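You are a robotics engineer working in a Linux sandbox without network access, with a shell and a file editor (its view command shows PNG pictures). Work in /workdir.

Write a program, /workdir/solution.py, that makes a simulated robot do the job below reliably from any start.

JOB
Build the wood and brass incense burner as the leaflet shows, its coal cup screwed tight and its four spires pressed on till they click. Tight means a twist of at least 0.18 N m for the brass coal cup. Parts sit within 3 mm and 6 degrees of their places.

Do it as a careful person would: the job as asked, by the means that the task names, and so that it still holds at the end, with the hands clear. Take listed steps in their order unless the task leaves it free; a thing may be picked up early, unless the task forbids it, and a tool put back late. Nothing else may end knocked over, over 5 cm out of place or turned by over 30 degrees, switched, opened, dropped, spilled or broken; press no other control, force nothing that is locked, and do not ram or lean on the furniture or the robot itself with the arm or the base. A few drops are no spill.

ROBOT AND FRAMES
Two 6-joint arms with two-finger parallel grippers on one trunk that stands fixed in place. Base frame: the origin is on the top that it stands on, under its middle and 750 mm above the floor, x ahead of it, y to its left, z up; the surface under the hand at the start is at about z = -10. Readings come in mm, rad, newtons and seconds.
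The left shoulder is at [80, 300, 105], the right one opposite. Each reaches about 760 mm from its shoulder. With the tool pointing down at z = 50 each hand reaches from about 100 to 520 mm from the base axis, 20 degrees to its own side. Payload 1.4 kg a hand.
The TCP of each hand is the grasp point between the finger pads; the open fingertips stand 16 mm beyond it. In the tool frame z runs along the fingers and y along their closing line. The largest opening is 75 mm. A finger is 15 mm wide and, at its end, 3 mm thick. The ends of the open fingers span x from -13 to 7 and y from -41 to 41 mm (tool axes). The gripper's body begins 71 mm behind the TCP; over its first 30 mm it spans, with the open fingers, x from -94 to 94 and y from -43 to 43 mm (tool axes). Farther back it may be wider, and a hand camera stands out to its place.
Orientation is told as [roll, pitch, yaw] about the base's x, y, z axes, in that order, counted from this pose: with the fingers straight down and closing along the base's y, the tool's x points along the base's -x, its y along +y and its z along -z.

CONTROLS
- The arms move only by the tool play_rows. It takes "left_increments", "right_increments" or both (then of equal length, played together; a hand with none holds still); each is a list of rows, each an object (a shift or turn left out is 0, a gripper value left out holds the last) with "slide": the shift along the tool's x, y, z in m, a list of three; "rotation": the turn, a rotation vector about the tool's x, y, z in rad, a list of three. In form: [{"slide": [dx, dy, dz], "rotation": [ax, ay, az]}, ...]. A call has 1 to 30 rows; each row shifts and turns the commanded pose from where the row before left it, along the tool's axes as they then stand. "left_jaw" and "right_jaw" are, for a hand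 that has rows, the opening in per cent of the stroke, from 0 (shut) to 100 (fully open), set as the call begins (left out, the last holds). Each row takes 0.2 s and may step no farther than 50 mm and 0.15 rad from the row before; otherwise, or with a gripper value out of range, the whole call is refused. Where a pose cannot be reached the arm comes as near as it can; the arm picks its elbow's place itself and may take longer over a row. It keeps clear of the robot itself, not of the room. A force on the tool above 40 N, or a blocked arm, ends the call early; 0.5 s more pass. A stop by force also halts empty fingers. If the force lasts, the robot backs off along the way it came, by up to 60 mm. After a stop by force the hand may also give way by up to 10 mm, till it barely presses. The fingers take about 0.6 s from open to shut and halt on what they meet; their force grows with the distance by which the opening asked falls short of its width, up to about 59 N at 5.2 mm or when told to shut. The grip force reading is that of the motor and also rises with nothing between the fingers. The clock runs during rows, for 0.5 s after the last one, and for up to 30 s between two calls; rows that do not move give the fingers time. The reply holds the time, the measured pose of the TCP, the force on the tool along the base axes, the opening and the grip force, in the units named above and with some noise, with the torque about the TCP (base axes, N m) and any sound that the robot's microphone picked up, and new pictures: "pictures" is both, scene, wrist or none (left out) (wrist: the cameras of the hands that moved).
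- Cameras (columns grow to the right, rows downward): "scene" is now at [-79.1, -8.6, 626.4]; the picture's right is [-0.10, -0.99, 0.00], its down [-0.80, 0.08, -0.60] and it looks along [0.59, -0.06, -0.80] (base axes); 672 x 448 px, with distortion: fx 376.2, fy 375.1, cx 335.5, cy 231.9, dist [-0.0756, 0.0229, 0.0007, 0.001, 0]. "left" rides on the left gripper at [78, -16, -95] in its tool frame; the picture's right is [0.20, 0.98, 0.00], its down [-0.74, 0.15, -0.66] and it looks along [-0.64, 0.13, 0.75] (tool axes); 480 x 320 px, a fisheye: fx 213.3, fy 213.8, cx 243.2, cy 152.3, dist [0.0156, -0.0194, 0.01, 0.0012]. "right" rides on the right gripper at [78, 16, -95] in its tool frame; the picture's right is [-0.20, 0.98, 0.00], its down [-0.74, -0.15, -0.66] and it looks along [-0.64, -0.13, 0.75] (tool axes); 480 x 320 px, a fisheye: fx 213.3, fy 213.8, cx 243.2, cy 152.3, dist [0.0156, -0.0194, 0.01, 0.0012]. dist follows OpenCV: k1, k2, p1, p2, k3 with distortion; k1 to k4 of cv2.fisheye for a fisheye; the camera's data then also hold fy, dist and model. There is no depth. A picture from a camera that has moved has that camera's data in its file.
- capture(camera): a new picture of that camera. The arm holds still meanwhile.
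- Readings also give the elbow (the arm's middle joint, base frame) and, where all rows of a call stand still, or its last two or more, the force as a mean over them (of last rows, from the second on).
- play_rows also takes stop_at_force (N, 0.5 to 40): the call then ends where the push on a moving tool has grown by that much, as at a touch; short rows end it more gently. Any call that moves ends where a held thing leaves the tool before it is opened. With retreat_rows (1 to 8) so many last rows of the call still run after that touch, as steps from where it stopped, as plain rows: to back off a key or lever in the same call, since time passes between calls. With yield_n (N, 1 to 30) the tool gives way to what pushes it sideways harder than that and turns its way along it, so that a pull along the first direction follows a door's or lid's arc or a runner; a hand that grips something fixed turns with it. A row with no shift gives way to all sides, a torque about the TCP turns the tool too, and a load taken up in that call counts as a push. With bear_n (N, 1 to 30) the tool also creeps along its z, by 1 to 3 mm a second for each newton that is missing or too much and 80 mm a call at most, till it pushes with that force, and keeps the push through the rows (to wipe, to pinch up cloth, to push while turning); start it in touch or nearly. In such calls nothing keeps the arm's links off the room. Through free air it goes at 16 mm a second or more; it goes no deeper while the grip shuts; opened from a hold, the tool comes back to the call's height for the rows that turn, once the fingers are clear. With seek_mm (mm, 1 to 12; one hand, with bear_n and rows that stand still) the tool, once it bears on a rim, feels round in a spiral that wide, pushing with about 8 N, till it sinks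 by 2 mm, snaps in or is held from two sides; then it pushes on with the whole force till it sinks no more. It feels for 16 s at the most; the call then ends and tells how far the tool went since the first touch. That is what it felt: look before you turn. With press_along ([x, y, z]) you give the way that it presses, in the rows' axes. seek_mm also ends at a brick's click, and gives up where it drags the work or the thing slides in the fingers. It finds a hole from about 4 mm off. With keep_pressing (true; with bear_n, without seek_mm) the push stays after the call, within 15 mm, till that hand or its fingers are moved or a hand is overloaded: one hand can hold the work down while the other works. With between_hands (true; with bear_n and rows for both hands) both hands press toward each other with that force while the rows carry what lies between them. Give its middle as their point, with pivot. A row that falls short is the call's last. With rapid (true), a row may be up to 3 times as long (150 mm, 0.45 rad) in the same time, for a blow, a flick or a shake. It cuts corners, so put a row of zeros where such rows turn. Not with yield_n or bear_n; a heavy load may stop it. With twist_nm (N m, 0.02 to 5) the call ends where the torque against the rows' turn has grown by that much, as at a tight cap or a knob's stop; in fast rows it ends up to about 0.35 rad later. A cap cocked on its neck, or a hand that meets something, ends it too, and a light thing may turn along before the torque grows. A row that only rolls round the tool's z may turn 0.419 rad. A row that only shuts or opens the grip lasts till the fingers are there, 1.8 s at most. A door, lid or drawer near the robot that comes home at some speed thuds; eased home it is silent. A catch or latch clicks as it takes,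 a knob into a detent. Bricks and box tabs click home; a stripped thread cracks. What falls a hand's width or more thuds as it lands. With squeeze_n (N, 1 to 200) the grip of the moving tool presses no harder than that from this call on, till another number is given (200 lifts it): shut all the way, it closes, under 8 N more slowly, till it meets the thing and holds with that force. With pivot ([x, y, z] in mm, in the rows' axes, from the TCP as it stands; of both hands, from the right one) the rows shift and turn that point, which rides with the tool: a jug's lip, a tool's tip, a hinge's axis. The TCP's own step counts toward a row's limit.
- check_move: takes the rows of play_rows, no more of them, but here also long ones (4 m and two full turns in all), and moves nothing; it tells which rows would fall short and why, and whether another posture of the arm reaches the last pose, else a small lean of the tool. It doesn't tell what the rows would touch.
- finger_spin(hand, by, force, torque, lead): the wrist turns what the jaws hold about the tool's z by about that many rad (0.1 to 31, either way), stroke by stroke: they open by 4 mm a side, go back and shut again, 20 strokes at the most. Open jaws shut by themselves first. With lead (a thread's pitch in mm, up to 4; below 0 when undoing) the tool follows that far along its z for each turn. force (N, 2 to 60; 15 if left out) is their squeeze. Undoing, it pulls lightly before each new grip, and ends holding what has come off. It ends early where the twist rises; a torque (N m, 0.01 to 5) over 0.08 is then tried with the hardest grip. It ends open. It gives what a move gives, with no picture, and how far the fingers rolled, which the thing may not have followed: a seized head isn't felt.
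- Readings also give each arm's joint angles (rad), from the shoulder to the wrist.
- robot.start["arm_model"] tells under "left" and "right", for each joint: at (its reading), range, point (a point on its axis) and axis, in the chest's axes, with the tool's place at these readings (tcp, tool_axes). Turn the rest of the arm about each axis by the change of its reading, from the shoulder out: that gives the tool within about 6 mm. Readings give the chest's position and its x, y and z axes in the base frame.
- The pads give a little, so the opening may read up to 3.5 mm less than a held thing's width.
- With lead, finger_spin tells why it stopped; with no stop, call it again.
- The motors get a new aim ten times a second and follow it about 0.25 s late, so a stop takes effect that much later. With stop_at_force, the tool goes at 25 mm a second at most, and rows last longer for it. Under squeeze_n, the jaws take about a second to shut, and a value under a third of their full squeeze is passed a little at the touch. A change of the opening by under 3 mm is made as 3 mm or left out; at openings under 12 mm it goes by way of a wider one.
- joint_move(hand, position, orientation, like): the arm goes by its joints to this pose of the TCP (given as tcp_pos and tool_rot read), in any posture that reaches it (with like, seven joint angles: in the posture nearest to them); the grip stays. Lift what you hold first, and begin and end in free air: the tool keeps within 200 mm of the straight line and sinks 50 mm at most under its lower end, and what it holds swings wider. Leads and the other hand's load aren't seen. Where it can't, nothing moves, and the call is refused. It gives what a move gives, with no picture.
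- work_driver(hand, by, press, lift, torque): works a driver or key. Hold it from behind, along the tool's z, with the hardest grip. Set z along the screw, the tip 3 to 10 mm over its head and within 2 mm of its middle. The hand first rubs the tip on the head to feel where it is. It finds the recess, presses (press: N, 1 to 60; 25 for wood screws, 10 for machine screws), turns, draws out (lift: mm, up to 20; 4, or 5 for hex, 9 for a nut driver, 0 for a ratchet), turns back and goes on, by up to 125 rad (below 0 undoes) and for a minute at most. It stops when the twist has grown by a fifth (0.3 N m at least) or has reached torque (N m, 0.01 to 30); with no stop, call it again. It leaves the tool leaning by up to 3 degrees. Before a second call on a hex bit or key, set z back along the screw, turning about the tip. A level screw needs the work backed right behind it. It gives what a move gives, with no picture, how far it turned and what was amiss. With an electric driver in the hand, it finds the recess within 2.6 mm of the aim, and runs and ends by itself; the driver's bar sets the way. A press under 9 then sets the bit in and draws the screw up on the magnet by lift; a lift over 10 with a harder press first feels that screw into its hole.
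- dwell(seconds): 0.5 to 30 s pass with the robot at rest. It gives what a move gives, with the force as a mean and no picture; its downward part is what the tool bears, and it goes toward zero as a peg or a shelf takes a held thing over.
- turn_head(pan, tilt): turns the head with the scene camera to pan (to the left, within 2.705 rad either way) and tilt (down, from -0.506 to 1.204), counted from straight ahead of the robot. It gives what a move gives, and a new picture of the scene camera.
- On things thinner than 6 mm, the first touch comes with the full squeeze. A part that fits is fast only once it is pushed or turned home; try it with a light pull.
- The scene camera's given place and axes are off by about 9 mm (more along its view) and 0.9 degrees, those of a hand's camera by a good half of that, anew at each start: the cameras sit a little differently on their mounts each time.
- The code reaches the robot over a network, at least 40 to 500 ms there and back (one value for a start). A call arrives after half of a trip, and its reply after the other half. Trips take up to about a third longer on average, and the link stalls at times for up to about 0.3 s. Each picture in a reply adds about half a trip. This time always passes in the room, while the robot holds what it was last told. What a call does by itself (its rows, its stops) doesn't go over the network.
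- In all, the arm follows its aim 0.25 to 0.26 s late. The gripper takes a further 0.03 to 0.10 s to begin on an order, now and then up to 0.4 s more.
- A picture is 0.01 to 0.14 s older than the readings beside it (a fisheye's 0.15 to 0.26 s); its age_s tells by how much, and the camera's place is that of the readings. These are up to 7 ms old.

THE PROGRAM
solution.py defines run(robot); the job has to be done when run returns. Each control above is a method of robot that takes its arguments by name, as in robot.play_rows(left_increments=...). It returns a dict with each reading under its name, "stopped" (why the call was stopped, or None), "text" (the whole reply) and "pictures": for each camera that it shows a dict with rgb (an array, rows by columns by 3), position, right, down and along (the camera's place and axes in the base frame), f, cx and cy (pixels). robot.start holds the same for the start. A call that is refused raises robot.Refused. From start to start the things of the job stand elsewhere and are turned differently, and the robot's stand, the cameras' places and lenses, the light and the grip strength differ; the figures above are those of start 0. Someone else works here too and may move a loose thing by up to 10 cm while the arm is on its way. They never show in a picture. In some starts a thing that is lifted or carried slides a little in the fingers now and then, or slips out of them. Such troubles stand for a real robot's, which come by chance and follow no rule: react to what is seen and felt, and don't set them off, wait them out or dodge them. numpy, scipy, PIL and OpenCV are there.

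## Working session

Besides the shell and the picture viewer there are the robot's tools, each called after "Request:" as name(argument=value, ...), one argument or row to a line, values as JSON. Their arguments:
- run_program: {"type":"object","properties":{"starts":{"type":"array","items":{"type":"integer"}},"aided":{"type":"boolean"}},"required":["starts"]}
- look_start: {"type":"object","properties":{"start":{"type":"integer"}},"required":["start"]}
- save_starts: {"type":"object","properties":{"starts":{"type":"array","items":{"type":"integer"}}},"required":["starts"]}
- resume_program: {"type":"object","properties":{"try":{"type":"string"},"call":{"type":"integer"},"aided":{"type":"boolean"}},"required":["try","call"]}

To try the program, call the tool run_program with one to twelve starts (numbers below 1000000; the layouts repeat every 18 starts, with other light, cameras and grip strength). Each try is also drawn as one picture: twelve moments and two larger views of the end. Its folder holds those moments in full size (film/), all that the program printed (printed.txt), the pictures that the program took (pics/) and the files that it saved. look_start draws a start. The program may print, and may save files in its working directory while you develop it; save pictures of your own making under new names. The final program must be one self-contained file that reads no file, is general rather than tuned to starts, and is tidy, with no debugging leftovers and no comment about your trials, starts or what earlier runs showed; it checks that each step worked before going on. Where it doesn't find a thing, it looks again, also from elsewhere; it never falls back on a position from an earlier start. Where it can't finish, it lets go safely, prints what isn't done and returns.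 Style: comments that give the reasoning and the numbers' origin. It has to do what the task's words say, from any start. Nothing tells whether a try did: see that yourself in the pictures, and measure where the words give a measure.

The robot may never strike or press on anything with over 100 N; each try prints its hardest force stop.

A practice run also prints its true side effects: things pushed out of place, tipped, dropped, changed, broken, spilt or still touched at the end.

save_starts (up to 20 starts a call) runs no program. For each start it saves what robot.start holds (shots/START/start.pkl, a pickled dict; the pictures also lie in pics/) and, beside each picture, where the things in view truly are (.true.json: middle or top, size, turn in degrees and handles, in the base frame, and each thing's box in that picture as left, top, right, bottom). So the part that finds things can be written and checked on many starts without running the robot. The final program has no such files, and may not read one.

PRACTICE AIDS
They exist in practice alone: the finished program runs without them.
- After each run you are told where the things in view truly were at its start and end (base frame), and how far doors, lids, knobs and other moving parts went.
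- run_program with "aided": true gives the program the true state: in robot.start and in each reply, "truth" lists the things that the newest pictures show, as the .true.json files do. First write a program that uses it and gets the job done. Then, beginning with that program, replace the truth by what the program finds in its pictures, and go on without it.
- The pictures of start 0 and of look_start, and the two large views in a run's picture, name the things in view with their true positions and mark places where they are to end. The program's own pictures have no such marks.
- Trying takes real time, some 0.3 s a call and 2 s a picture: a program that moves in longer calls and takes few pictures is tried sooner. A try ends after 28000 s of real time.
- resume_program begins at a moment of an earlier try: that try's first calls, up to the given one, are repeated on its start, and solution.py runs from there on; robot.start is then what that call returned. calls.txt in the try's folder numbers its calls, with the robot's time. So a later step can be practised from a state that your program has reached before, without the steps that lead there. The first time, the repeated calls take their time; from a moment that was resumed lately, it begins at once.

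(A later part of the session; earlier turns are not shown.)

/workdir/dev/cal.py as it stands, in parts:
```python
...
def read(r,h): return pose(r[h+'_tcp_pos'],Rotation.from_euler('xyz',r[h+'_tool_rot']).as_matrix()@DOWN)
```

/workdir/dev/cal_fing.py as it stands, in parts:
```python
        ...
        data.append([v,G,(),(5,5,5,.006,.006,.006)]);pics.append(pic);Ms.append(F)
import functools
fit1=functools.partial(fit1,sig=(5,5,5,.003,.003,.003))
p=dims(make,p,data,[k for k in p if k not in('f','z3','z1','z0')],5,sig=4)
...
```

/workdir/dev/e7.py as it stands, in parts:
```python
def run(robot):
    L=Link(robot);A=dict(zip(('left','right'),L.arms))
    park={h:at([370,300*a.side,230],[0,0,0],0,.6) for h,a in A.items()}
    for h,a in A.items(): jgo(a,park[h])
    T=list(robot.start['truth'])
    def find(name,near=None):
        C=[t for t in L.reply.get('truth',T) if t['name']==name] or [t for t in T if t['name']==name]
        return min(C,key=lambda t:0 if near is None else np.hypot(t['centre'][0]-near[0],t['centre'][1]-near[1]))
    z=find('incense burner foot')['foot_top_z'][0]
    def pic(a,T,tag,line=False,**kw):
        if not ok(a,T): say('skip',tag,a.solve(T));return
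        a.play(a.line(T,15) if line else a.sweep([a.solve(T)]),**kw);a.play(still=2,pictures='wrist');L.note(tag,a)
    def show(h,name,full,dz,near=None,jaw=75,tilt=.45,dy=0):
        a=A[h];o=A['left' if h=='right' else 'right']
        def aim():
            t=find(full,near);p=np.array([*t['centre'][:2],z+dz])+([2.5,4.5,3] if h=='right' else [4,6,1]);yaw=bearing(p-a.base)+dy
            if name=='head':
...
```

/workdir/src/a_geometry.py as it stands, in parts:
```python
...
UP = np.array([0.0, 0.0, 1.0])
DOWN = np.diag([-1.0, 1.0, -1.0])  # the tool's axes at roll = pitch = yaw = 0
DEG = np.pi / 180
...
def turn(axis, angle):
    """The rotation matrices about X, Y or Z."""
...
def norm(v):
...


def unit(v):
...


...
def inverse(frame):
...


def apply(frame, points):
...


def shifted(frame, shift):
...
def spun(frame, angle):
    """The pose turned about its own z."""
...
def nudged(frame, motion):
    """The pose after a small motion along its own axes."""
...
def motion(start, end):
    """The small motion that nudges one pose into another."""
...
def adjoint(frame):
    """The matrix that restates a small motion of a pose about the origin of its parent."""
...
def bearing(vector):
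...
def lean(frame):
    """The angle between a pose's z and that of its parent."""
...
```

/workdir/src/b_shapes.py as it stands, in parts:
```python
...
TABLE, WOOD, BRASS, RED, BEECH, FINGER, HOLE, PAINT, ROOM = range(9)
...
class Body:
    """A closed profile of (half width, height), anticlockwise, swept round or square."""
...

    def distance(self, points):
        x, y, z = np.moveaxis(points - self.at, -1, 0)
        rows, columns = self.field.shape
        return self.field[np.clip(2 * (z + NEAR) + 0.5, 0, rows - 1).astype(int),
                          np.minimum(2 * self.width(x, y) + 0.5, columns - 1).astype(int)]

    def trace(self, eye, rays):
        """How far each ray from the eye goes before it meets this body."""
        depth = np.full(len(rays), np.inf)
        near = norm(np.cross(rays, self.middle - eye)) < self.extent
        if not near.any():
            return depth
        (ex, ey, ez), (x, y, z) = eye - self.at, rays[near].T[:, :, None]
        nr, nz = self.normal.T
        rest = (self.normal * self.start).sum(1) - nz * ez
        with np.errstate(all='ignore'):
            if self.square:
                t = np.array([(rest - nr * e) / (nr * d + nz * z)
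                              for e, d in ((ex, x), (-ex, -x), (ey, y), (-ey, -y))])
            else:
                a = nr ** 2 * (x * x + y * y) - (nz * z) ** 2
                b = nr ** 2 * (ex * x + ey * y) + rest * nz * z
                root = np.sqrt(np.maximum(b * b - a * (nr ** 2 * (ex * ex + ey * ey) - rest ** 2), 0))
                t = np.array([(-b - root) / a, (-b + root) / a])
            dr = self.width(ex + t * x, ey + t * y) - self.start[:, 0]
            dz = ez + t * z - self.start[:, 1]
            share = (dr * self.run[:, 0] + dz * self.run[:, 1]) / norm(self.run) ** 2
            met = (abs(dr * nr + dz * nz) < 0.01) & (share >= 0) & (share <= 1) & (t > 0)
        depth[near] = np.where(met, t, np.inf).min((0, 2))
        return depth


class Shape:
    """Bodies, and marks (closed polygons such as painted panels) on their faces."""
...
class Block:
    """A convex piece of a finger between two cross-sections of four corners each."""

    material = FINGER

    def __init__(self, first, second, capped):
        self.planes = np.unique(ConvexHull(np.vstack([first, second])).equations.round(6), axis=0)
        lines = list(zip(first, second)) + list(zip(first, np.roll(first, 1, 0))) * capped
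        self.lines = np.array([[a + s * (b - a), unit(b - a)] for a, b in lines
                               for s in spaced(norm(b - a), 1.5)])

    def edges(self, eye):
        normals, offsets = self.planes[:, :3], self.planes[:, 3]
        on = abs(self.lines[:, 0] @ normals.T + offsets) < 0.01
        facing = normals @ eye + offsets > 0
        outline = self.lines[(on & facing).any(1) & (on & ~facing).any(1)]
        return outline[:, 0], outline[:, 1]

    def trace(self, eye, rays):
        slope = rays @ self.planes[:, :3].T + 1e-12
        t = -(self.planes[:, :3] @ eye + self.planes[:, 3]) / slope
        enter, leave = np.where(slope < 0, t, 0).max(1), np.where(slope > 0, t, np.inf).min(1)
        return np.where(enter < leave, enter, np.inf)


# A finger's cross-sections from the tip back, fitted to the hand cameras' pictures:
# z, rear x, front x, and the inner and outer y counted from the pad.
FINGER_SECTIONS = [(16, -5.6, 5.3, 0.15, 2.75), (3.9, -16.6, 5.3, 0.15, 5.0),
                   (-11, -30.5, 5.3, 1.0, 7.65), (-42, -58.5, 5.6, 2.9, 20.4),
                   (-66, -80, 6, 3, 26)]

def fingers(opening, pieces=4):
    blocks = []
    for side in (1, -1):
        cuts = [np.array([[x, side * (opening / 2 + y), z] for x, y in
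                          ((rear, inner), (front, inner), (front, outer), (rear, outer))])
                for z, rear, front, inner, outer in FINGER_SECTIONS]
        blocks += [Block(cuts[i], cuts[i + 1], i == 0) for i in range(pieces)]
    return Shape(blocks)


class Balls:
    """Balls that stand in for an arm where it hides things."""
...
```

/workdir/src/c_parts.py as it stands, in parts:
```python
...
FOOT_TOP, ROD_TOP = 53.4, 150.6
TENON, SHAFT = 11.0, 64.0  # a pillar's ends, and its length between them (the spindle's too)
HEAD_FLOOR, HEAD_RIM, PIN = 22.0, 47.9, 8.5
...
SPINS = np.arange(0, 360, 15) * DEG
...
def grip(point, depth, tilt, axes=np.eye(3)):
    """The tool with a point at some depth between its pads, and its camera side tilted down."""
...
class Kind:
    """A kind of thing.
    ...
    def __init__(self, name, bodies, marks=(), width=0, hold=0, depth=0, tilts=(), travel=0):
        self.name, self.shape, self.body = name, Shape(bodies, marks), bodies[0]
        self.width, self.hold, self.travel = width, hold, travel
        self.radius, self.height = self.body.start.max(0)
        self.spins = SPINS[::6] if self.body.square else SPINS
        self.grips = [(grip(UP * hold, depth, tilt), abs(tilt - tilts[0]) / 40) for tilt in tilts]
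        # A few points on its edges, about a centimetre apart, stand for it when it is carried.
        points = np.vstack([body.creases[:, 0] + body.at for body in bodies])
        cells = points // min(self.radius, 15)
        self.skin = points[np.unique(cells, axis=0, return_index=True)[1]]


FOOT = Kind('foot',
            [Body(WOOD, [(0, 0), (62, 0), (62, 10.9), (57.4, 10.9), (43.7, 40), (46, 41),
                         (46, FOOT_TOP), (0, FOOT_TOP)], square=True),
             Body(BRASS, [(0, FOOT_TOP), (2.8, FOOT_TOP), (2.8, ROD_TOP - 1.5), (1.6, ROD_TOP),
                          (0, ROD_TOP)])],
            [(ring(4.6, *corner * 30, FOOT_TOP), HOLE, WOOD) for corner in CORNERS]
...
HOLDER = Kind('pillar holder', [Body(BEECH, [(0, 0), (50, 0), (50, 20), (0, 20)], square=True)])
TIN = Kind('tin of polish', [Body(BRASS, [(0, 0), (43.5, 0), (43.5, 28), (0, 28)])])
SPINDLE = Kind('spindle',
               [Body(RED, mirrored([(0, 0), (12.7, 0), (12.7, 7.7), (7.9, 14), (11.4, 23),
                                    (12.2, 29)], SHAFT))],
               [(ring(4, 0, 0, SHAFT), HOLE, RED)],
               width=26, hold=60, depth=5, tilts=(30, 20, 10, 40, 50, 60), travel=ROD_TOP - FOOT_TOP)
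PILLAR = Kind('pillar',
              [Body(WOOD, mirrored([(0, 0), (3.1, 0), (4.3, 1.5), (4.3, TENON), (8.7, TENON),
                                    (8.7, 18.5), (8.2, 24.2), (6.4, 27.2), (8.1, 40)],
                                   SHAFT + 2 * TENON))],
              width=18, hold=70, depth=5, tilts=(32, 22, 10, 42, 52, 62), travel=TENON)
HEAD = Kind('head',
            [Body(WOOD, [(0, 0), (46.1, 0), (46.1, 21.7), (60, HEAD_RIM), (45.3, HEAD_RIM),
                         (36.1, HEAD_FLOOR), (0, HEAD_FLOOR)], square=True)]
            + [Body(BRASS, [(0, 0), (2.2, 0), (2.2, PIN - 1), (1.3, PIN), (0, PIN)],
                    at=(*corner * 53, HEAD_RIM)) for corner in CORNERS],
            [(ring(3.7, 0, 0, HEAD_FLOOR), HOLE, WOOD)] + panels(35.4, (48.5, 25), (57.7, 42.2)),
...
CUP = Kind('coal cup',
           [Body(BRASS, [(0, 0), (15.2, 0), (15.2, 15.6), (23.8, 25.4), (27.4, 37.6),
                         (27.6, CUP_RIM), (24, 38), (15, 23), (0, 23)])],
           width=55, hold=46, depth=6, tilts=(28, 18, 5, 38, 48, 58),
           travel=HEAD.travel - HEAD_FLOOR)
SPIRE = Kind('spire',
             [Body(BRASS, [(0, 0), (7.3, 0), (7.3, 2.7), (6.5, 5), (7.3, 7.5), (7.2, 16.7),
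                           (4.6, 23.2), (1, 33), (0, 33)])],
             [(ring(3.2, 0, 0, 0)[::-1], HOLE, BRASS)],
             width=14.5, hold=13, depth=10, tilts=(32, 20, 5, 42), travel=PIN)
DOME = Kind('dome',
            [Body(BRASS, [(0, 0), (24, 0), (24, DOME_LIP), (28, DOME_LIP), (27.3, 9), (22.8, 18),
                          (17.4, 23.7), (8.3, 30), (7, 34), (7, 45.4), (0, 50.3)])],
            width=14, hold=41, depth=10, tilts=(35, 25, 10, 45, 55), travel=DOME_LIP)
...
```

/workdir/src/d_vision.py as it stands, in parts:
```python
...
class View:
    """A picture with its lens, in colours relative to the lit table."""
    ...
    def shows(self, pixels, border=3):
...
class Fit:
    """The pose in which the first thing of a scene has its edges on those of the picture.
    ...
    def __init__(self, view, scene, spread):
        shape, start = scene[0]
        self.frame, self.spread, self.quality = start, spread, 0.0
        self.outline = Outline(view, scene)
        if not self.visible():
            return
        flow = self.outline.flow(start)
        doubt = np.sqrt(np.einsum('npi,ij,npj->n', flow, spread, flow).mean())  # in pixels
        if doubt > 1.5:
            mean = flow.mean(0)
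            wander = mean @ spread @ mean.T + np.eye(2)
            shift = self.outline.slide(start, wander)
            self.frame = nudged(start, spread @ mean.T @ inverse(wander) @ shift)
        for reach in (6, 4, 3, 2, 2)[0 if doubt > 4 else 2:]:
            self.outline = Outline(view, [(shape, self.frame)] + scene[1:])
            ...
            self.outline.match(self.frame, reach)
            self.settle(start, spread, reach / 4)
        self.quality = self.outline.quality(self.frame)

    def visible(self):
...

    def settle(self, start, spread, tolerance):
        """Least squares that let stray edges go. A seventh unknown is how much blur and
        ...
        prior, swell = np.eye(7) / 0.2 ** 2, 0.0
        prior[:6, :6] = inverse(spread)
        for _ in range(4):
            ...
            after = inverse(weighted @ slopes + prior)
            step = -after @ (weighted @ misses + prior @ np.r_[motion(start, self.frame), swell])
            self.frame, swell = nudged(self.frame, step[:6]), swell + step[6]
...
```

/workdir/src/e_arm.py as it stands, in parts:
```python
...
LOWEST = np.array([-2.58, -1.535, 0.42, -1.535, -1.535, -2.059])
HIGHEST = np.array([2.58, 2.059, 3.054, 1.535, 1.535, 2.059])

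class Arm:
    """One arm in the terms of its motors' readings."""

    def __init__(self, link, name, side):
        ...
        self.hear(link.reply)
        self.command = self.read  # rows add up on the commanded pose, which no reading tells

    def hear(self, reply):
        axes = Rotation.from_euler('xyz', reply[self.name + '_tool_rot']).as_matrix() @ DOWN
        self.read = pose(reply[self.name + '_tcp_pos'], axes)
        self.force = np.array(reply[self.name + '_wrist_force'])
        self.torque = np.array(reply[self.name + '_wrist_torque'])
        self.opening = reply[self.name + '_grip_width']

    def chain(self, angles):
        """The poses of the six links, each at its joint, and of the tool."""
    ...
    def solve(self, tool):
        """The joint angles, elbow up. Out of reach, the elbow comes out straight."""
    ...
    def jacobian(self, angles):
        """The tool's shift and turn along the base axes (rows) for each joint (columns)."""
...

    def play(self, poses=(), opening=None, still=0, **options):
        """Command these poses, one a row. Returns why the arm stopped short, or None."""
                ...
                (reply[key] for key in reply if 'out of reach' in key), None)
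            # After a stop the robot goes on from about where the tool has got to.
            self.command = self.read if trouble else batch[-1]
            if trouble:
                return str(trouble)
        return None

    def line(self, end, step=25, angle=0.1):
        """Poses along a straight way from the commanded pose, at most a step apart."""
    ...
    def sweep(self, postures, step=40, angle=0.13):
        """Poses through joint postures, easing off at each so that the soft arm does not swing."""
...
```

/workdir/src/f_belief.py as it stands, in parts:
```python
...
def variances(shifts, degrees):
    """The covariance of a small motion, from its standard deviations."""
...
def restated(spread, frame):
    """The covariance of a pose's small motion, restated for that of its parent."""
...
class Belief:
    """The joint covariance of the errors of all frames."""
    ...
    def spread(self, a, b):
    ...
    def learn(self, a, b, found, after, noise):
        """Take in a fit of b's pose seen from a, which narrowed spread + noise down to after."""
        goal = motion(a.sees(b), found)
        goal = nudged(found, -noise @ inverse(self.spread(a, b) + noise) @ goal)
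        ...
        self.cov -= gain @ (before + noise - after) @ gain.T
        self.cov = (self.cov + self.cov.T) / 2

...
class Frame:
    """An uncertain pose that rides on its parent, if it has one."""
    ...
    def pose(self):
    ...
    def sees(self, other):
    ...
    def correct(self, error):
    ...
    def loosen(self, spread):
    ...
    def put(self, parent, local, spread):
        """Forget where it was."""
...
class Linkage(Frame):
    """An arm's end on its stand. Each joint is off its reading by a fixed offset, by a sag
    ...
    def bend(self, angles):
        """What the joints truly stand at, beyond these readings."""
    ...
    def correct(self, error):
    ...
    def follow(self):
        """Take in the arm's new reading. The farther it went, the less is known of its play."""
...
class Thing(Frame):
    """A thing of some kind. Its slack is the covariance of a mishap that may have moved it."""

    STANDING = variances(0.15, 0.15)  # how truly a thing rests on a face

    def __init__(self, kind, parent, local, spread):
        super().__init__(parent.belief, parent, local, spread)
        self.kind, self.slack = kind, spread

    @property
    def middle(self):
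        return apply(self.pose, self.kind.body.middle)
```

```bash
cd /workdir && python3 - <<'E'
s=open('src/f_belief.py').read()
a=s.index("        goal = motion(a.sees(b), found)");b=s.index("        self.cov = (self.cov + self.cov.T) / 2")
s=s[:a]+'''        illusion = np.zeros(6)  # the share of the surprise that is put down to the fit itself
        for _ in range(3):  # the slopes change a little as the frames move
            slopes = self.slopes(a, b)
            before = slopes @ self.cov @ slopes.T + noise
            gain = self.cov @ slopes.T @ inverse(before)
            surprise = motion(nudged(a.sees(b), illusion), found)
            illusion += noise @ inverse(before) @ surprise
            for frame in self.frames:
                frame.correct(gain[frame.slot] @ surprise)
        self.cov -= gain @ (before - after) @ gain.T
'''+s[b:]
open('src/f_belief.py','w').write(s)
s=open('src/b_shapes.py').read()
s=s.replace('''    """A convex piece of a finger between two cross-sections of four corners each."""

    material = FINGER

    def __init__(self, first, second, capped):
''','''    """A convex body between two cross-sections."""

    def __init__(self, material, first, second, capped):
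        self.material = material
''').replace("Block(cuts[i]","Block(FINGER, cuts[i]")
s=s.replace('''    def trace(self, eye, rays):
        slope =''','''    def distance(self, points):
        return (points @ self.planes[:, :3].T + self.planes[:, 3]).max(-1)

    def trace(self, eye, rays):
        slope =''')
s=s.replace("def fingers(opening, pieces=4):","@functools.lru_cache(None)\ndef fingers(opening, pieces=4):")
open('src/b_shapes.py','w').write(s)
s=open('src/a_geometry.py').read()
open('src/a_geometry.py','w').write("import functools\n"+s)
s=open('src/e_arm.py').read()
s=s.replace('''

class Arm:''','''# N mm for each radian that a joint is held off its command, as pressing on the table shows.
STIFFNESS = np.array([78, 78, 78, 10, 10, 10]) * 1e3


class Mishap(Exception):
    """A step did not go as it should, and has to be taken up anew."""


class Arm:''')
s=s.replace('''        self.force = np.array(reply[self.name + '_wrist_force'])
        self.torque = np.array(reply[self.name + '_wrist_torque'])
''','''        self.load = np.r_[reply[self.name + '_wrist_force'],
                          1e3 * np.array(reply[self.name + '_wrist_torque'])]
''')
s=s.replace('''which no reading tells
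''','''which no reading tells
        self.idle_lag = np.zeros(6)
''')
s=s.replace('''            # After a stop the robot goes on from about where the tool has got to.
            self.command = self.read if trouble else batch[-1]
            if trouble:
                return str(trouble)
        return None
''','''            self.command = batch[-1]
            if trouble:
                self.recall()
                return str(trouble)
        return None

    def move(self, poses=(), **options):
        trouble = self.play(poses, **options)
        if trouble:
            raise Mishap(f'the {self.name} arm stopped: {trouble}')
''')
s=s.replace('''    def play(self''','''    def lag(self):
        return self.solve(self.command) - self.solve(self.read)

    def strain(self, push):
        """The joints' lag at which the tool gives a push: force and torque about the TCP."""
        return self.jacobian(self.solve(self.read)).T @ push / STIFFNESS

    def push(self):
        """What the tool exerts, from the joints' lag: that is steadier than the force reading."""
        return np.linalg.solve(self.jacobian(self.solve(self.read)).T,
                               STIFFNESS * (self.lag() - self.idle_lag))

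    def recall(self):
        """After a call that ended early, the load tells where the command has been left."""
        self.command = self.chain(self.solve(self.read) - self.strain(self.load))[-1]

    def play(self''')
open('src/e_arm.py','w').write(s)
E
cat > src/g_hand.py <<'E'
# --------------------------------------------------------------------------------------
# The hands, in true poses.
# --------------------------------------------------------------------------------------

# Balls that cover an arm, from its pictures: the link (6 is the tool), the place, the radius.
ARM_BALLS = ([(1, (0, 0, z), 48) for z in (130, 175, 220, 264)]
             + [(2, (x, 0, 60), 44) for x in (50, 100, 150, 200, 245)]
             + [(3, (0, 0, -74), 42), (3, (55, 0, -65), 44), (6, (-44, 0, -125), 40)]
             + [(6, (x, y, -82), 22) for x in (-78, -55, -33, -10) for y in (-27, 0, 27)])
PARKED = np.array([0, -0.6, 0.95, 1.45, 0, 0])  # reared up, out of the scene camera's view


@functools.lru_cache(None)
def finger_balls(opening):
    """Rows of x, y, z and radius for balls that fill both fingers."""
    sections, balls = np.array(FINGER_SECTIONS)[::-1], []
    for z in (14, 8, 1, -7, -17, -29, -43, -59):
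        rear, front, inner, outer = (np.interp(z, sections[:, 0], column) for column in sections.T[1:])
        radius = (outer - inner) / 2 + 0.5
        count = int((front - rear) / max(2 * radius, 6)) + 1
        balls += [(x, side * (opening + inner + outer) / 2, z, radius) for side in (1, -1)
                  for x in np.linspace(rear + radius, front - radius, count)]
    return np.array(balls)


class Hand(Arm):
    """An arm with its gripper and its camera, moved by where they are believed to be."""

    def __init__(self, link, belief, name, side):
        super().__init__(link, name, side)
        self.linkage = Linkage(belief, self)
        self.tool = Frame(belief, self.linkage, pose(), variances(2, 0.7))
        mount = inverse(self.read) @ View(link.reply['pictures'][name]).given
        self.camera = Frame(belief, self.tool, mount, variances([3.5, 3.5, 7], 0.4))
        root = np.array([0, 0, -95])  # where the camera's bracket leaves the gripper
        self.cover = ARM_BALLS + [(6, root + share * (mount[:3, 3] - root), radius)
                                  for share, radius in ((0.3, 14), (0.6, 14), (1, 26))]
        self.held = None

    def posture(self, tools):
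        """The joint readings that put the tool at these true poses."""
        ends = inverse(self.linkage.parent.pose) @ tools @ inverse(self.tool.local)
        angles = self.solve(shifted(ends, self.base))
        return angles - self.linkage.bend(angles)

    def balls(self, postures, opening=None, skin=None):
        """Middles and radii of balls that cover the arm, and if asked its fingers and load."""
        stand = self.linkage.parent.pose @ pose(-self.base)
        links = [stand @ link for link in self.chain(postures + self.linkage.bend(postures))]
        links[6] = links[6] @ self.tool.local
        middles = [apply(links[link], [place]) for link, place, _ in self.cover]
        radii = [radius for *_, radius in self.cover]
        if opening is not None:
            middles.append(apply(links[6], finger_balls(round(opening))[:, :3]))
            radii += list(finger_balls(round(opening))[:, 3])
        if skin is not None:
            middles.append(apply(links[6], skin))
            radii += [3] * len(skin)
        return np.concatenate(middles, -2), np.array(radii)

    def nudge(self, tool, step=8, **options):
        """Move the command by as much as the tool is off a pose."""
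        angles = self.solve(self.command) + self.posture(tool) - self.solve(self.read)
        angles = np.clip(angles, LOWEST - 0.1 * np.eye(6)[2], HIGHEST)
        self.move(self.line(self.chain(angles)[-1], step), **options)

    def free(self):
        """Note that the tool is in free air, where no joint lags by as much as 2.5 degrees."""
        if abs(self.lag()).max() > 2.5 * DEG:
            self.recall()
        self.idle_lag = self.lag()

    def reach(self, tool, point=(0, 0, 8), within=0.6):
        """Bring a point of the tool to its place, though the joints stick and slip."""
        for _ in range(8):
            if norm(apply(tool, point) - apply(self.tool.pose, point)) < within:
                break
            self.nudge(tool)
            if norm(self.push()[:3]) > 9:
                raise Mishap(f'the {self.name} hand met something on its way')

    def exert(self, tool, point, force, twist=0.0, **options):
        """Keep a pose while pressing down, and twisting about the vertical, at a true point.

        A command that merely went deeper would make the soft wrist push sideways too."""
        push = np.r_[-force * UP, twist * UP - force * np.cross(point - self.tool.pose[:3, 3], UP)]
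        angles = np.clip(self.posture(tool) + self.idle_lag + self.strain(push), LOWEST, HIGHEST)
        self.move(self.line(self.chain(angles)[-1], 3, 0.02), still=1, **options)


E
cat > src/h_world.py <<'E'
# --------------------------------------------------------------------------------------
# The table with all that is on it: looking at it, and keeping clear of it.
# --------------------------------------------------------------------------------------

# The robot's own fixed parts: the camera's pole, and the arms' feet on their plates.
FIXTURES = ([Body(FINGER, [(0, 0), (52, 0), (52, 80), (38, 90), (38, 250), (0, 250)]),
             Body(FINGER, [(0, 0), (60, 0), (60, 450), (0, 450)], at=(-45, 0, 250))]
            + [Body(FINGER, [(0, 0), (45, 0), (45, 60), (62, 75), (62, 148), (0, 148)], at=(60, y, 0))
               for y in (300, -300)]
            + [Body(FINGER, [(0, 0), (42, 0), (42, 14), (0, 14)], True, (60, y + dy, -10))
               for y in (300, -300) for dy in (-60, 0, 60)])
SEEN = 0.45  # a thing is taken as seen when this share of its edges lies where it should


class World:
    """The link to the robot, and all that is known of it and of the things."""

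    def __init__(self, robot):
        self.robot, self.reply = robot, robot.start
        self.belief = Belief()
        # The top lies up to a centimetre under the base's origin.
        self.table = Frame(self.belief, None, pose(-5 * UP), variances([0.01, 0.01, 4], 0.01))
        self.hands = [Hand(self, self.belief, 'left', 1), Hand(self, self.belief, 'right', -1)]
        self.neck = Frame(self.belief, None, pose(), variances(0, 0))
        self.eye = Frame(self.belief, self.neck, pose(), variances([6, 6, 12], 0.8))
        self.things, self.heard = [], ''
        for hand in self.hands:
            self.see_fingers(hand, View(robot.start['pictures'][hand.name]))

    def call(self, control, **arguments):
        self.reply = getattr(self.robot, control)(**arguments)
        self.heard += ' '.join(str(self.reply[key]) for key in self.reply if 'sound' in key)
        for hand in self.hands:
            hand.hear(self.reply)
            hand.linkage.follow()
        return self.reply

    def picture(self, hand=None):
        """A new picture from a hand's camera, or from the scene camera, and that camera."""
        name = hand.name if hand else 'scene'
        view = View(self.robot.capture(camera=name)['pictures'][name])
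        if not hand:
            self.neck.local = view.given
        return view, hand.camera if hand else self.eye

    def see_fingers(self, hand, view):
        """The fingers' outline tells how the camera sits on its mount."""
        noise = variances(0.3, 0.2)
        fit = Fit(view, [(fingers(hand.opening, 3), hand.camera.sees(hand.tool))],
                  self.belief.spread(hand.camera, hand.tool) + noise)
        if fit.quality > SEEN:
            self.belief.learn(hand.camera, hand.tool, fit.frame, fit.spread, noise)

    def scene(self, camera, but=()):
        """All that a camera may have in view, in its frame."""
        eye = inverse(camera.pose)
        scene = [(thing.kind.shape, eye @ thing.pose) for thing in self.things if thing not in but]
        for hand in self.hands:
            middles, radii = hand.balls(hand.linkage.angles)
            count = len(ARM_BALLS) if camera is hand.camera else None
            scene += [(fingers(hand.opening), eye @ hand.tool.pose),
                      (Shape([Balls(middles[:count], radii[:count])]), eye)]
        return scene

    def see(self, view, camera, thing):
        """Correct the belief by a thing's outline. True if it is there, None if it is hidden."""
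        start = camera.sees(thing)
        # What a fit cannot know: the model's size is good to 0.3 per cent, which tells as distance.
        middle = thing.kind.body.middle
        noise = variances(0.15, 0.25)
        noise[:3, :3] += np.outer(*[0.003 * (inverse(start)[:3, 3] - middle)] * 2)
        noise = restated(noise, pose(middle))
        scene = [(thing.kind.shape, start)] + self.scene(camera, [thing])
        tight = self.belief.spread(camera, thing) + noise
        fit, loose = Fit(view, scene, tight), Fit(view, scene, tight + thing.slack)
        if (loose.quality > max(SEEN, fit.quality - 0.03)
                and loose.evidence(tight + thing.slack) > loose.evidence(tight) + 5):
            fit = loose
            thing.loosen(thing.slack)
        if fit.quality <= SEEN or fit.surprise() > 40:
            return False if fit.visible() else None
        self.belief.learn(camera, thing, fit.frame, fit.spread, noise)
        return True

    def look(self, hand, things):
        """Take a picture and look for these things in it, in their order. Returns those seen."""
        view, camera = self.picture(hand)
        return [thing for thing in things if self.see(view, camera, thing)]

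    def clearance(self, hand, postures, opening, but=(), skin=None):
        """How near the arm, and the skin of what it holds, come to anything in each posture."""
        middles, radii = hand.balls(postures, opening, skin)
        bulky = len(hand.cover)
        gaps = middles[..., 2] - self.table.pose[2, 3]
        gaps[..., bulky:] += 20  # fingers and load are meant to come near the table
        for body in FIXTURES:
            gaps = np.minimum(gaps, body.distance(middles))
        for thing in self.things:
            if thing not in but:
                local = apply(inverse(thing.pose), middles)
                for body in thing.kind.shape.bodies:
                    gaps = np.minimum(gaps, body.distance(local))
        other = self.hands[hand is self.hands[0]]
        for middle, radius in zip(*other.balls(other.linkage.angles)):
            gaps[..., :bulky] = np.minimum(gaps[..., :bulky],
                                           norm(middles[..., :bulky, :] - middle) - radius - 20)
        own = norm(middles[..., :4, :] - middles[..., bulky - 1:bulky, :]) - radii[:4] - 16
        return np.minimum((gaps - radii).min(-1), own.min(-1))  # own: camera against upper arm

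    def route(self, hand, goal, opening):
        """Postures that lead to a goal high over the things, by the shortest way that is clear."""
        start = hand.solve(hand.command)
        skin = apply(hand.held.local, hand.held.kind.skin) if hand.held else None

        def stops(end):
            tools = shifted(hand.chain(end)[-1], np.outer([0, 40, 80, 130, 190, 260], UP))
            raised = np.clip(hand.solve(tools), np.minimum(end, LOWEST + 0.1),
                             np.maximum(end, HIGHEST - 0.03))
            drawn = [[end[0], *posture] for posture in ([-0.25, 1.4, 1.3, 0, 0], PARKED[1:])]
            return [tuple(posture) for posture in np.vstack([raised, drawn])]

        @functools.lru_cache(None)
        def risk(a, b):
            """By how much a leg falls short of 30 mm from things and of 110 mm over the table,
            so as to clear a thing that has been moved too. Less is asked near the way's ends."""
            postures = np.linspace(a, b, int(norm(np.subtract(a, b)) / 0.04) + 2)
            tools = hand.chain(postures)[-1]
            away = norm(tools[:, None, :3, 3] - ends).min(1)
            aside = norm(tools[:, None, :2, 3] - ends[:, :2]).min(1)
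            low = apply(tools, [[0, 0, 16]] if skin is None else skin)[..., 2].min(1)
            gaps = self.clearance(hand, postures, opening, [hand.held], skin)
            return max(0, (np.minimum(30, 0.35 * away) - gaps).max(),
                       (np.minimum(110, 0.8 * aside) - low).max() / 8)

        def length(way):
            return norm(np.diff([start, *way], axis=0)).sum()

        ends = hand.chain(np.array([start, goal]))[-1][:, :3, 3]
        best, least = None, np.inf
        for way in sorted(itertools.product(stops(start), stops(goal), [tuple(goal)]), key=length):
            if length(way) < least:
                danger = max(risk(a, b) for a, b in zip((tuple(start),) + way, way))
                if length(way) + danger < least and danger < 18:
                    best, least = way, length(way) + danger
        if best is None:
            raise Mishap(f'there is no clear way for the {hand.name} arm')
        return [np.array(b) for a, b in zip((start,) + best, best) if norm(np.subtract(a, b)) > 1e-3]

    def travel(self, hand, goal, opening=None):
        """Go to a posture through free air, with the other arm out of the way."""
        other = self.hands[hand is self.hands[0]]
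        if goal is not PARKED:
            self.park(other)
        way = self.route(hand, goal, max(hand.opening, opening or 0))
        hand.move(hand.sweep(way, *((30, 0.11) if hand.held else ())), opening=opening, still=1)
        hand.free()

    def park(self, hand):
        if norm(hand.solve(hand.command) - PARKED) > 0.15:
            self.travel(hand, PARKED)


E
python3 - <<'E'
s=open('/workdir/src/d_vision.py').read()
s=s.replace('''        self.frame, self.spread, self.quality = start, spread, 0.0
''','''        self.start, self.prior = start, spread
        self.frame, self.spread, self.quality = start, spread, 0.0
''').replace("self.settle(start, spread, reach / 4)","self.settle(reach / 4)").replace("def settle(self, start, spread, tolerance)","def settle(self, tolerance)").replace("prior[:6, :6] = inverse(spread)","prior[:6, :6] = inverse(self.prior)").replace("np.r_[motion(start, self.frame), swell]","np.r_[self.shift(), swell]")
s=s.replace('''    def settle(''','''    def shift(self):
        return motion(self.start, self.frame)

    def surprise(self):
        """The square of how many standard deviations the fit lies from where it began."""
        return self.shift() @ inverse(self.prior) @ self.shift()

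    def evidence(self, spread):
        """The log likelihood of the edges found, but for a constant, had this been the spread."""
        pull = inverse(self.spread) @ self.shift()
        known = inverse(self.spread) - inverse(self.prior) + inverse(spread)
        return (pull @ inverse(known) @ pull - np.linalg.slogdet(known @ spread)[1]) / 2

    def settle(''')
open('/workdir/src/d_vision.py','w').write(s)
E
```

```text
(no output)
```

```bash
cd /workdir && python3 - <<'E'
s=open('src/h_world.py').read()
s=s.replace('''        gaps = middles[..., 2] - self.table.pose[2, 3]
        gaps[..., bulky:] += 20  # fingers and load are meant to come near the table
        for body in FIXTURES:
            gaps = np.minimum(gaps, body.distance(middles))
        for thing in self.things:
            if thing not in but:
                local = apply(inverse(thing.pose), middles)
                for body in thing.kind.shape.bodies:
                    gaps = np.minimum(gaps, body.distance(local))
''','''        heights = middles[..., 2] - self.table.pose[2, 3]
        heights[..., bulky:] += 20  # fingers and load are meant to come near the table
        gaps = np.minimum(heights, self.gaps(middles, but))
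''')
s=s.replace('''    def clearance(''','''    def gaps(self, points, but=()):
        """How far points are from the nearest fixture or thing."""
        gaps = np.min([body.distance(points) for body in FIXTURES], 0)
        for thing in self.things:
            if thing not in but:
                local = apply(inverse(thing.pose), points)
                for body in thing.kind.shape.bodies:
                    gaps = np.minimum(gaps, body.distance(local))
        return gaps

    def clearance(''')
open('src/h_world.py','w').write(s)
s=open('src/f_belief.py').read()
s=s.replace('''    STANDING = variances(0.15, 0.15)  # how truly a thing rests on a face

''','')
s=s.replace('''        self.kind, self.slack = kind, spread
''','''        self.kind, self.slack, self.fitted = kind, spread, False
''')
s=s.replace('''        return apply(self.pose, self.kind.body.middle)
''','''        return apply(self.pose, self.kind.body.middle)

    def level(self, shift, degrees, unevenness=0.01):
        """The covariance of its sliding and turning on a level face."""
        return restated(variances([shift, shift, unevenness], [unevenness, unevenness, degrees]),
                        inverse(self.pose) @ pose(self.middle))

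    def reverse(self):
        """Call its other end the top, for a thing with two like ends."""
        change = np.eye(len(self.belief.cov))
        change[self.slot, self.slot] = adjoint(self.kind.reversal)
        self.belief.cov = change @ self.belief.cov @ change.T
        self.local = self.local @ self.kind.reversal
        self.slack = restated(self.slack, self.kind.reversal)
''')
open('src/f_belief.py','w').write(s)
s=open('src/c_parts.py').read()
s=s.replace("        self.width, self.hold, self.travel = width, hold, travel\n","        self.width, self.hold, self.depth, self.travel = width, hold, depth, travel\n")
s=s.replace("        self.spins =","        self.reversal = pose(UP * self.height, DOWN)  # turns it end for end\n        self.spins =")
s+='''LEAFLET = Kind('leaflet', [Body(TABLE, [(0, 0), (96, 0), (0, 265)], square=True)])
LEAFLET.shape = Shape([Block(TABLE, *[np.array([[x, -97, 0], [x, 97, 0], [x, 97, 265], [x, 0, 265]], float) for x in (-210, 210)], True)])


'''
open('src/c_parts.py','w').write(s)
E
cat > src/j_plan.py <<'E'
# --------------------------------------------------------------------------------------
# Planning: which hand takes a thing how, so that it can also put it where it is to go.
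# Costs are about 1 for an awkward but sound choice, and infinite for an impossible one.
# --------------------------------------------------------------------------------------

def wide(kind):
    """The opening in which a hand comes to a thing and leaves it."""
    return min(kind.width + 18, 75)


def backed(tools, distance):
    """Tools drawn back, half along the fingers and half upward: the grasp stays in view."""
    return shifted(tools, distance * unit(UP - tools[..., :3, 2]))


def awkwardness(world, hand, stages, thing):
    """The cost of each of some alternatives, given the tool's poses (stages x alternatives)."""
    postures = hand.posture(np.array(stages))
    room = np.minimum(postures - LOWEST, HIGHEST - postures).min((0, 2))
    costs = np.full(len(room), np.inf)
    able = room > 0.03
    if able.any():
        postures = postures[:, able]
        gap = world.clearance(hand, postures, wide(thing.kind), [thing]).min(0)
        stretch = np.maximum(1 - postures[0, :, 2], 0)  # a straight arm is soft and inexact
        costs[able] = np.where(gap > 0.5, 3 * np.exp(-room[able] / 0.07) + 6 * np.exp(-gap / 4)
                               + postures[0, :, 4:] ** 2 @ [0.4, 0.08] + stretch, np.inf)
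    return costs


def grips(world, kind, frame):
    """The ways to hold a thing that rests in a pose: its own pose (which end counts as its
    top), the grip, the tool's poses that give that grip, and its cost."""
    ends = [frame, frame @ kind.reversal] if kind in (PILLAR, SPINDLE) else [frame]
    for end in ends:
        if lean(end) < 20 * DEG:
            for hold, cost in kind.grips:
                yield end, hold, spun(end, kind.spins) @ hold, cost
        elif lean(end) < 150 * DEG and not kind.body.square:
            point = apply(end, UP * kind.hold)
            for side, tilt in itertools.product((0, np.pi), range(-39, 40, 13)):
                # The fingertips, 16 mm past the TCP and 11 wide, stay 1.5 mm over the table.
                room = point[2] - world.table.pose[2, 3] - 1.5 - 5.5 * abs(np.sin(tilt * DEG))
                depth = max(kind.depth, 16 - room / np.cos(tilt * DEG))
                tool = grip(point, depth, tilt, turn(Z, bearing(end[:3, 2]) + side))
                yield end, inverse(end) @ tool, tool[None], (tilt / 40) ** 2


def takings(world, hand, thing, tools):
    return awkwardness(world, hand, [tools, backed(tools, 20), backed(tools, 50),
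                                     shifted(tools, 30 * UP)], thing)


def puttings(world, hand, thing, hold, goals, travel):
    """The cost of putting a thing, held in some grip, into each of some poses."""
    tools = goals @ hold
    above = shifted(tools, (travel + 12) * UP)
    costs = awkwardness(world, hand, [tools, backed(tools, 20), backed(tools, 45), above], thing)
    if np.isfinite(costs).any():  # the hand's camera should see where the thing goes in
        mouths = goals[:, :3, 3] + (travel + 3) * UP
        sight = np.linspace(mouths, (above @ hand.camera.local)[:, :3, 3], 20)[2:14]
        costs += 0.7 * (world.gaps(sight, [thing]).min(0) < 4)
    return costs


Way = collections.namedtuple('Way', 'cost hand end tool spot', defaults=[np.inf] + [None] * 4)


def direct_way(world, thing, frame, goals, travel):
    """The best way to take a thing from a pose straight to one of some goals."""
    best = Way()
    for hand, (end, hold, tools, cost) in itertools.product(world.hands, grips(world, thing.kind, frame)):
        costs = cost + takings(world, hand, thing, tools)
        if costs.min() < best.cost:
            costs += puttings(world, hand, thing, hold, goals, travel).min()
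        if costs.min() < best.cost:
            best = Way(costs.min(), hand, end, tools[costs.argmin()])
    return best


def plan(world, thing, goal):
    """The best way to a goal, or to a free spot between the arms from which it can go on."""
    kind, goals = thing.kind, spun(goal, thing.kind.spins)
    best = direct_way(world, thing, thing.pose, goals, kind.travel)
    detour = 3.0  # setting down and taking up again is worth avoiding
    if best.cost < detour + 1.5:
        return best
    places = np.array([[x, y, 0] for x in range(200, 461, 35) for y in range(-175, 176, 35)])
    room = world.gaps(apply(world.table.pose, places + 8 * UP), [thing]) - kind.body.extent
    for _ in range(4):
        place = places[(np.minimum(room, 45) - norm(places - [290, 0, 0]) / 20).argmax()]
        if room[(places == place).all(1)] < 10:
            break
        room[norm(places - place) < 90] = -np.inf
        if kind in (PILLAR, SPIRE):  # these stand too unsteadily
            spots = [pose(place + kind.radius * UP, turn(Z, yaw) @ turn(Y, np.pi / 2))
                     @ pose(-kind.body.middle) for yaw in SPINS[::3]]
        else:
            spots = [pose(place, turn(Z, yaw)) for yaw in SPINS[:6 if kind.body.square else 1:2]]
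        for spot in world.table.pose @ np.array(spots):
            first = direct_way(world, thing, thing.pose, spun(spot, kind.spins), 15)
            if first.cost + detour < best.cost:
                cost = first.cost + detour + direct_way(world, thing, spot, goals, kind.travel).cost
                if cost < best.cost:
                    best = first._replace(cost=cost, spot=spot)
    return best


E
sed -i '1i import collections' src/a_geometry.py
cat > dev/off.py <<'E'
import sys,glob,pickle,json,time;sys.path.insert(0,'dev')
for f in sorted(glob.glob('src/*.py')): exec(compile(open(f).read(),f,'exec'))
np.set_printoptions(precision=2,suppress=True,linewidth=190)
NAMES={'incense burner foot':(FOOT,75.3),'turned pillar':(PILLAR,43),'red middle spindle':(SPINDLE,32),'incense burner head':(HEAD,28.2),'pierced brass dome':(DOME,25),'brass coal cup':(CUP,27),'brass corner spire':(SPIRE,16.5),'pillar holder':(HOLDER,10),'leaflet':(LEAFLET,132.5),'tin of brass polish':(TIN,14)}
def truepose(t): return pose(t['centre'],turn(Z,t['yaw']*DEG)@turn(Y,t['tilt']*DEG))@pose([0,0,-NAMES[t['name']][1]])
def truth(s): return [t for t in json.load(open(f'shots/{s}/pics/000_scene.true.json'))['things'] if t['name'] in NAMES]
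class Rb:
    def __init__(s,n): s.start=pickle.load(open(f'shots/{n}/start.pkl','rb'))
E
cat > dev/tplan.py <<'E'
exec(open('dev/off.py').read())
for s in map(int,sys.argv[1:]):
    t0=time.time();w=World(Rb(s));T=truth(s)
    w.table.local=pose(UP*T[0]['foot_top_z'][0])
    w.things=[Thing(NAMES[t['name']][0],w.table,inverse(w.table.pose)@truepose(t),variances(1,1)) for t in T]
    def setp(h,q): h.read=h.command=h.chain(q)[-1];h.linkage.follow()
    for h in w.hands:
        try: w.route(h,PARKED,75)
        except Mishap as e: print(e)
        setp(h,PARKED)
    of=lambda k:[t for t in w.things if t.kind is k]
    F=of(FOOT)[0].pose;H=F@pose(UP*(FOOT_TOP+SHAFT))
    far=lambda G:sorted(G,key=lambda g:-norm(g[:3,3]-w.hands[0].base))
    steps=[(of(SPINDLE)[0],F@pose(UP*FOOT_TOP))]+list(zip(of(PILLAR),far([F@pose([*c*30,FOOT_TOP-TENON]) for c in CORNERS])))+[(of(HEAD)[0],H),(of(CUP)[0],H@pose(UP*22))]+list(zip(of(SPIRE),far([H@pose([*c*53,HEAD_RIM]) for c in CORNERS])))+[(of(DOME)[0],H@pose(UP*72))]
    out=[]
    for th,g in steps:
        o=th.kind.name[:5]
        for k in range(3):
            way=plan(w,th,g)
            if way.hand is None: o+=' NONE';break
            h=way.hand;hold=inverse(way.end)@way.tool
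            o+=f' {h.name[0]}{way.cost:.1f}/{180-lean(hold)/DEG:.0f}'
            G=spun(g if way.spot is None else way.spot,th.kind.spins);G=G[puttings(w,h,th,hold,G,th.kind.travel if way.spot is None else 15).argmin()]
            try:
                w.route(h,h.posture(backed(way.tool,50)),wide(th.kind))
                setp(h,h.posture(shifted(way.tool,30*UP)));th.put(h.tool,inverse(hold),variances(1,1));h.held=th
                w.route(h,h.posture(shifted(G@hold,(th.kind.travel+12)*UP)),th.kind.width)
            except Mishap as e: o+=' NOROUTE'
            h.held=None;setp(h,PARKED)
            th.put(w.table,inverse(w.table.pose)@G,variances(1,1))
            if way.spot is None:break
        out.append(o)
    print(s,' | '.join(out),f'{time.time()-t0:.0f}s',flush=True)
E
export OMP_NUM_THREADS=1 OPENBLAS_NUM_THREADS=1; (python3 dev/tplan.py 0 1 2 3 4 5 6 7 8 > v/o1.txt 2>&1 & python3 dev/tplan.py 9 10 11 12 13 14 15 16 17 > v/o2.txt 2>&1; wait); cat v/o1.txt v/o2.txt
```

```text
0 spind r0.1/30 | pilla r1.0/32 | pilla r0.1/32 | pilla r0.2/32 | pilla l0.0/32 | head r0.2/32 | coal  r0.2/28 | spire l4.2/90 | spire l1.4/90 | spire l1.6/90 | spire l3.1/103 | dome r0.1/35 14s
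1 spind r0.1/30 | pilla l0.3/32 | pilla r0.1/32 | pilla r0.2/32 | pilla l0.0/32 | head r0.2/32 | coal  r0.1/28 | spire l4.9/64 r1.4/77 | spire l3.6/51 | spire l1.6/77 | spire l7.9/103 l1.7/90 | dome r0.1/35 21s
2 spind r0.7/50 | pilla r0.6/32 | pilla r0.3/32 | pilla r0.0/32 | pilla l0.4/42 | head r0.2/32 | coal  r0.1/28 | spire r3.1/64 | spire l1.6/77 | spire r2.0/77 | spire l1.4/90 | dome r0.1/35 14s
3 spind r0.4/40 | pilla r0.4/32 | pilla r0.3/32 | pilla r0.1/32 | pilla r0.3/32 | head r0.2/32 | coal  r0.2/28 | spire r1.7/77 | spire l5.0/90 l1.8/77 | spire l1.3/90 | spire l1.8/90 | dome r0.2/35 16s
4 spind l0.2/30 | pilla l0.4/32 | pilla r0.1/32 | pilla r0.2/32 | pilla l0.1/32 | head r0.6/32 | coal  r0.2/28 | spire r5.6/90 r1.8/77 | spire l1.7/77 | spire l3.1/51 | spire l1.3/90 | dome r0.1/35 18s
5 spind l1.0/30 | pilla r0.2/32 | pilla r0.5/32 | pilla r0.2/32 | pilla r0.2/32 | head r0.4/32 | coal  l0.5/38 | spire r2.5/51 | spire l1.8/90 | spire l1.8/90 | dome r0.1/35 13s
6 spind l0.8/40 | pilla r0.6/22 | pilla l1.0/42 | pilla l0.3/32 | pilla l0.3/32 | head NONE | coal  r1.0/28 | spire l0.8/103 | spire r8.1/90 l5.0/64 | spire l2.1/51 | spire l0.5/77 | dome r3.6/35 l0.6/45 23s
7 spind r0.1/30 | pilla r0.6/32 | pilla r0.2/32 | pilla r0.2/32 | pilla r0.2/32 | head r0.3/32 | coal  r0.3/28 | spire l5.1/103 r1.8/77 | spire r3.7/51 | spire l1.8/90 | spire l1.1/90 | dome r0.5/35 18s
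8 spind r0.1/30 | pilla l0.3/32 | pilla r0.3/32 | pilla r0.0/32 | pilla l0.1/32 | head r0.2/32 | coal  l0.4/38 | spire l2.4/64 | spire l4.8/103 l1.4/77 | spire l1.3/90 | spire l1.2/90 | dome r0.1/35 17s
9 spind r1.1/60 | pilla l0.4/32 | pilla r0.1/32 | pilla l0.7/32 | pilla l0.1/32 | head r0.3/32 | coal  r0.4/38 | spire l3.3/64 | spire l1.5/90 | spire l2.0/64 | spire l1.8/77 | dome l0.3/35 14s
10 spind l0.1/30 | pilla l0.3/32 | pilla l0.4/32 | pilla l0.6/32 | pilla l0.2/32 | head l0.2/32 | coal  l0.1/28 | spire l8.8/51 | spire l3.2/51 | spire l4.9/103 l1.7/90 | spire l3.0/77 | dome l0.1/35 19s
11 spind r0.1/30 | pilla l0.2/32 | pilla r0.4/42 | pilla l0.7/32 | pilla l0.0/32 | head l0.2/32 | coal  r0.1/28 | spire l4.6/77 | spire l1.8/77 | spire r5.1/103 l1.3/77 | spire NONE | dome r0.1/35 22s
12 spind l0.2/30 | pilla l0.3/32 | pilla r0.3/32 | pilla r0.2/32 | pilla l0.1/32 | head r0.4/32 | coal  r0.2/28 | spire l2.1/77 | spire l1.8/77 | spire r2.1/77 | spire NONE | dome r0.1/35 13s
13 spind r0.6/50 | pilla l0.5/32 | pilla r0.1/32 | pilla r0.2/32 | pilla l0.0/32 | head r0.2/32 | coal  r0.1/28 | spire l4.8/90 r1.7/77 | spire l1.4/77 | spire l3.6/51 | spire r1.9/90 | dome r0.1/35 17s
14 spind l0.1/30 | pilla l0.4/32 | pilla l0.6/22 | pilla r0.1/32 | pilla l0.3/32 | head l0.2/32 | coal  l0.4/38 | spire r7.9/103 | spire l1.8/64 | spire l3.1/64 | spire NONE | dome l0.1/35 17s
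15 spind r0.1/30 | pilla r0.9/32 | pilla r0.2/32 | pilla r0.2/32 | pilla l0.1/32 | head l0.2/32 | coal  r0.3/28 | spire l5.8/116 r1.9/77 | spire l2.2/77 | spire l1.3/90 | spire l1.2/90 | dome r0.3/35 19s
16 spind l0.1/30 | pilla l0.4/32 | pilla r0.1/32 | pilla r0.2/32 | pilla l0.1/32 | head r0.2/32 | coal  r0.1/28 | spire l3.8/51 | spire l5.7/77 l2.3/64 | spire l2.4/64 | spire l2.6/64 | dome l0.1/35 18s
17 spind r0.1/30 | pilla r0.5/32 | pilla r0.3/32 | pilla r0.2/32 | pilla r0.2/32 | head r0.8/39 | coal  r0.4/28 | spire l3.6/77 | spire r5.1/77 l1.9/77 | spire r2.3/77 | spire r4.9/90 l1.3/90 | dome r0.5/35 22s
```

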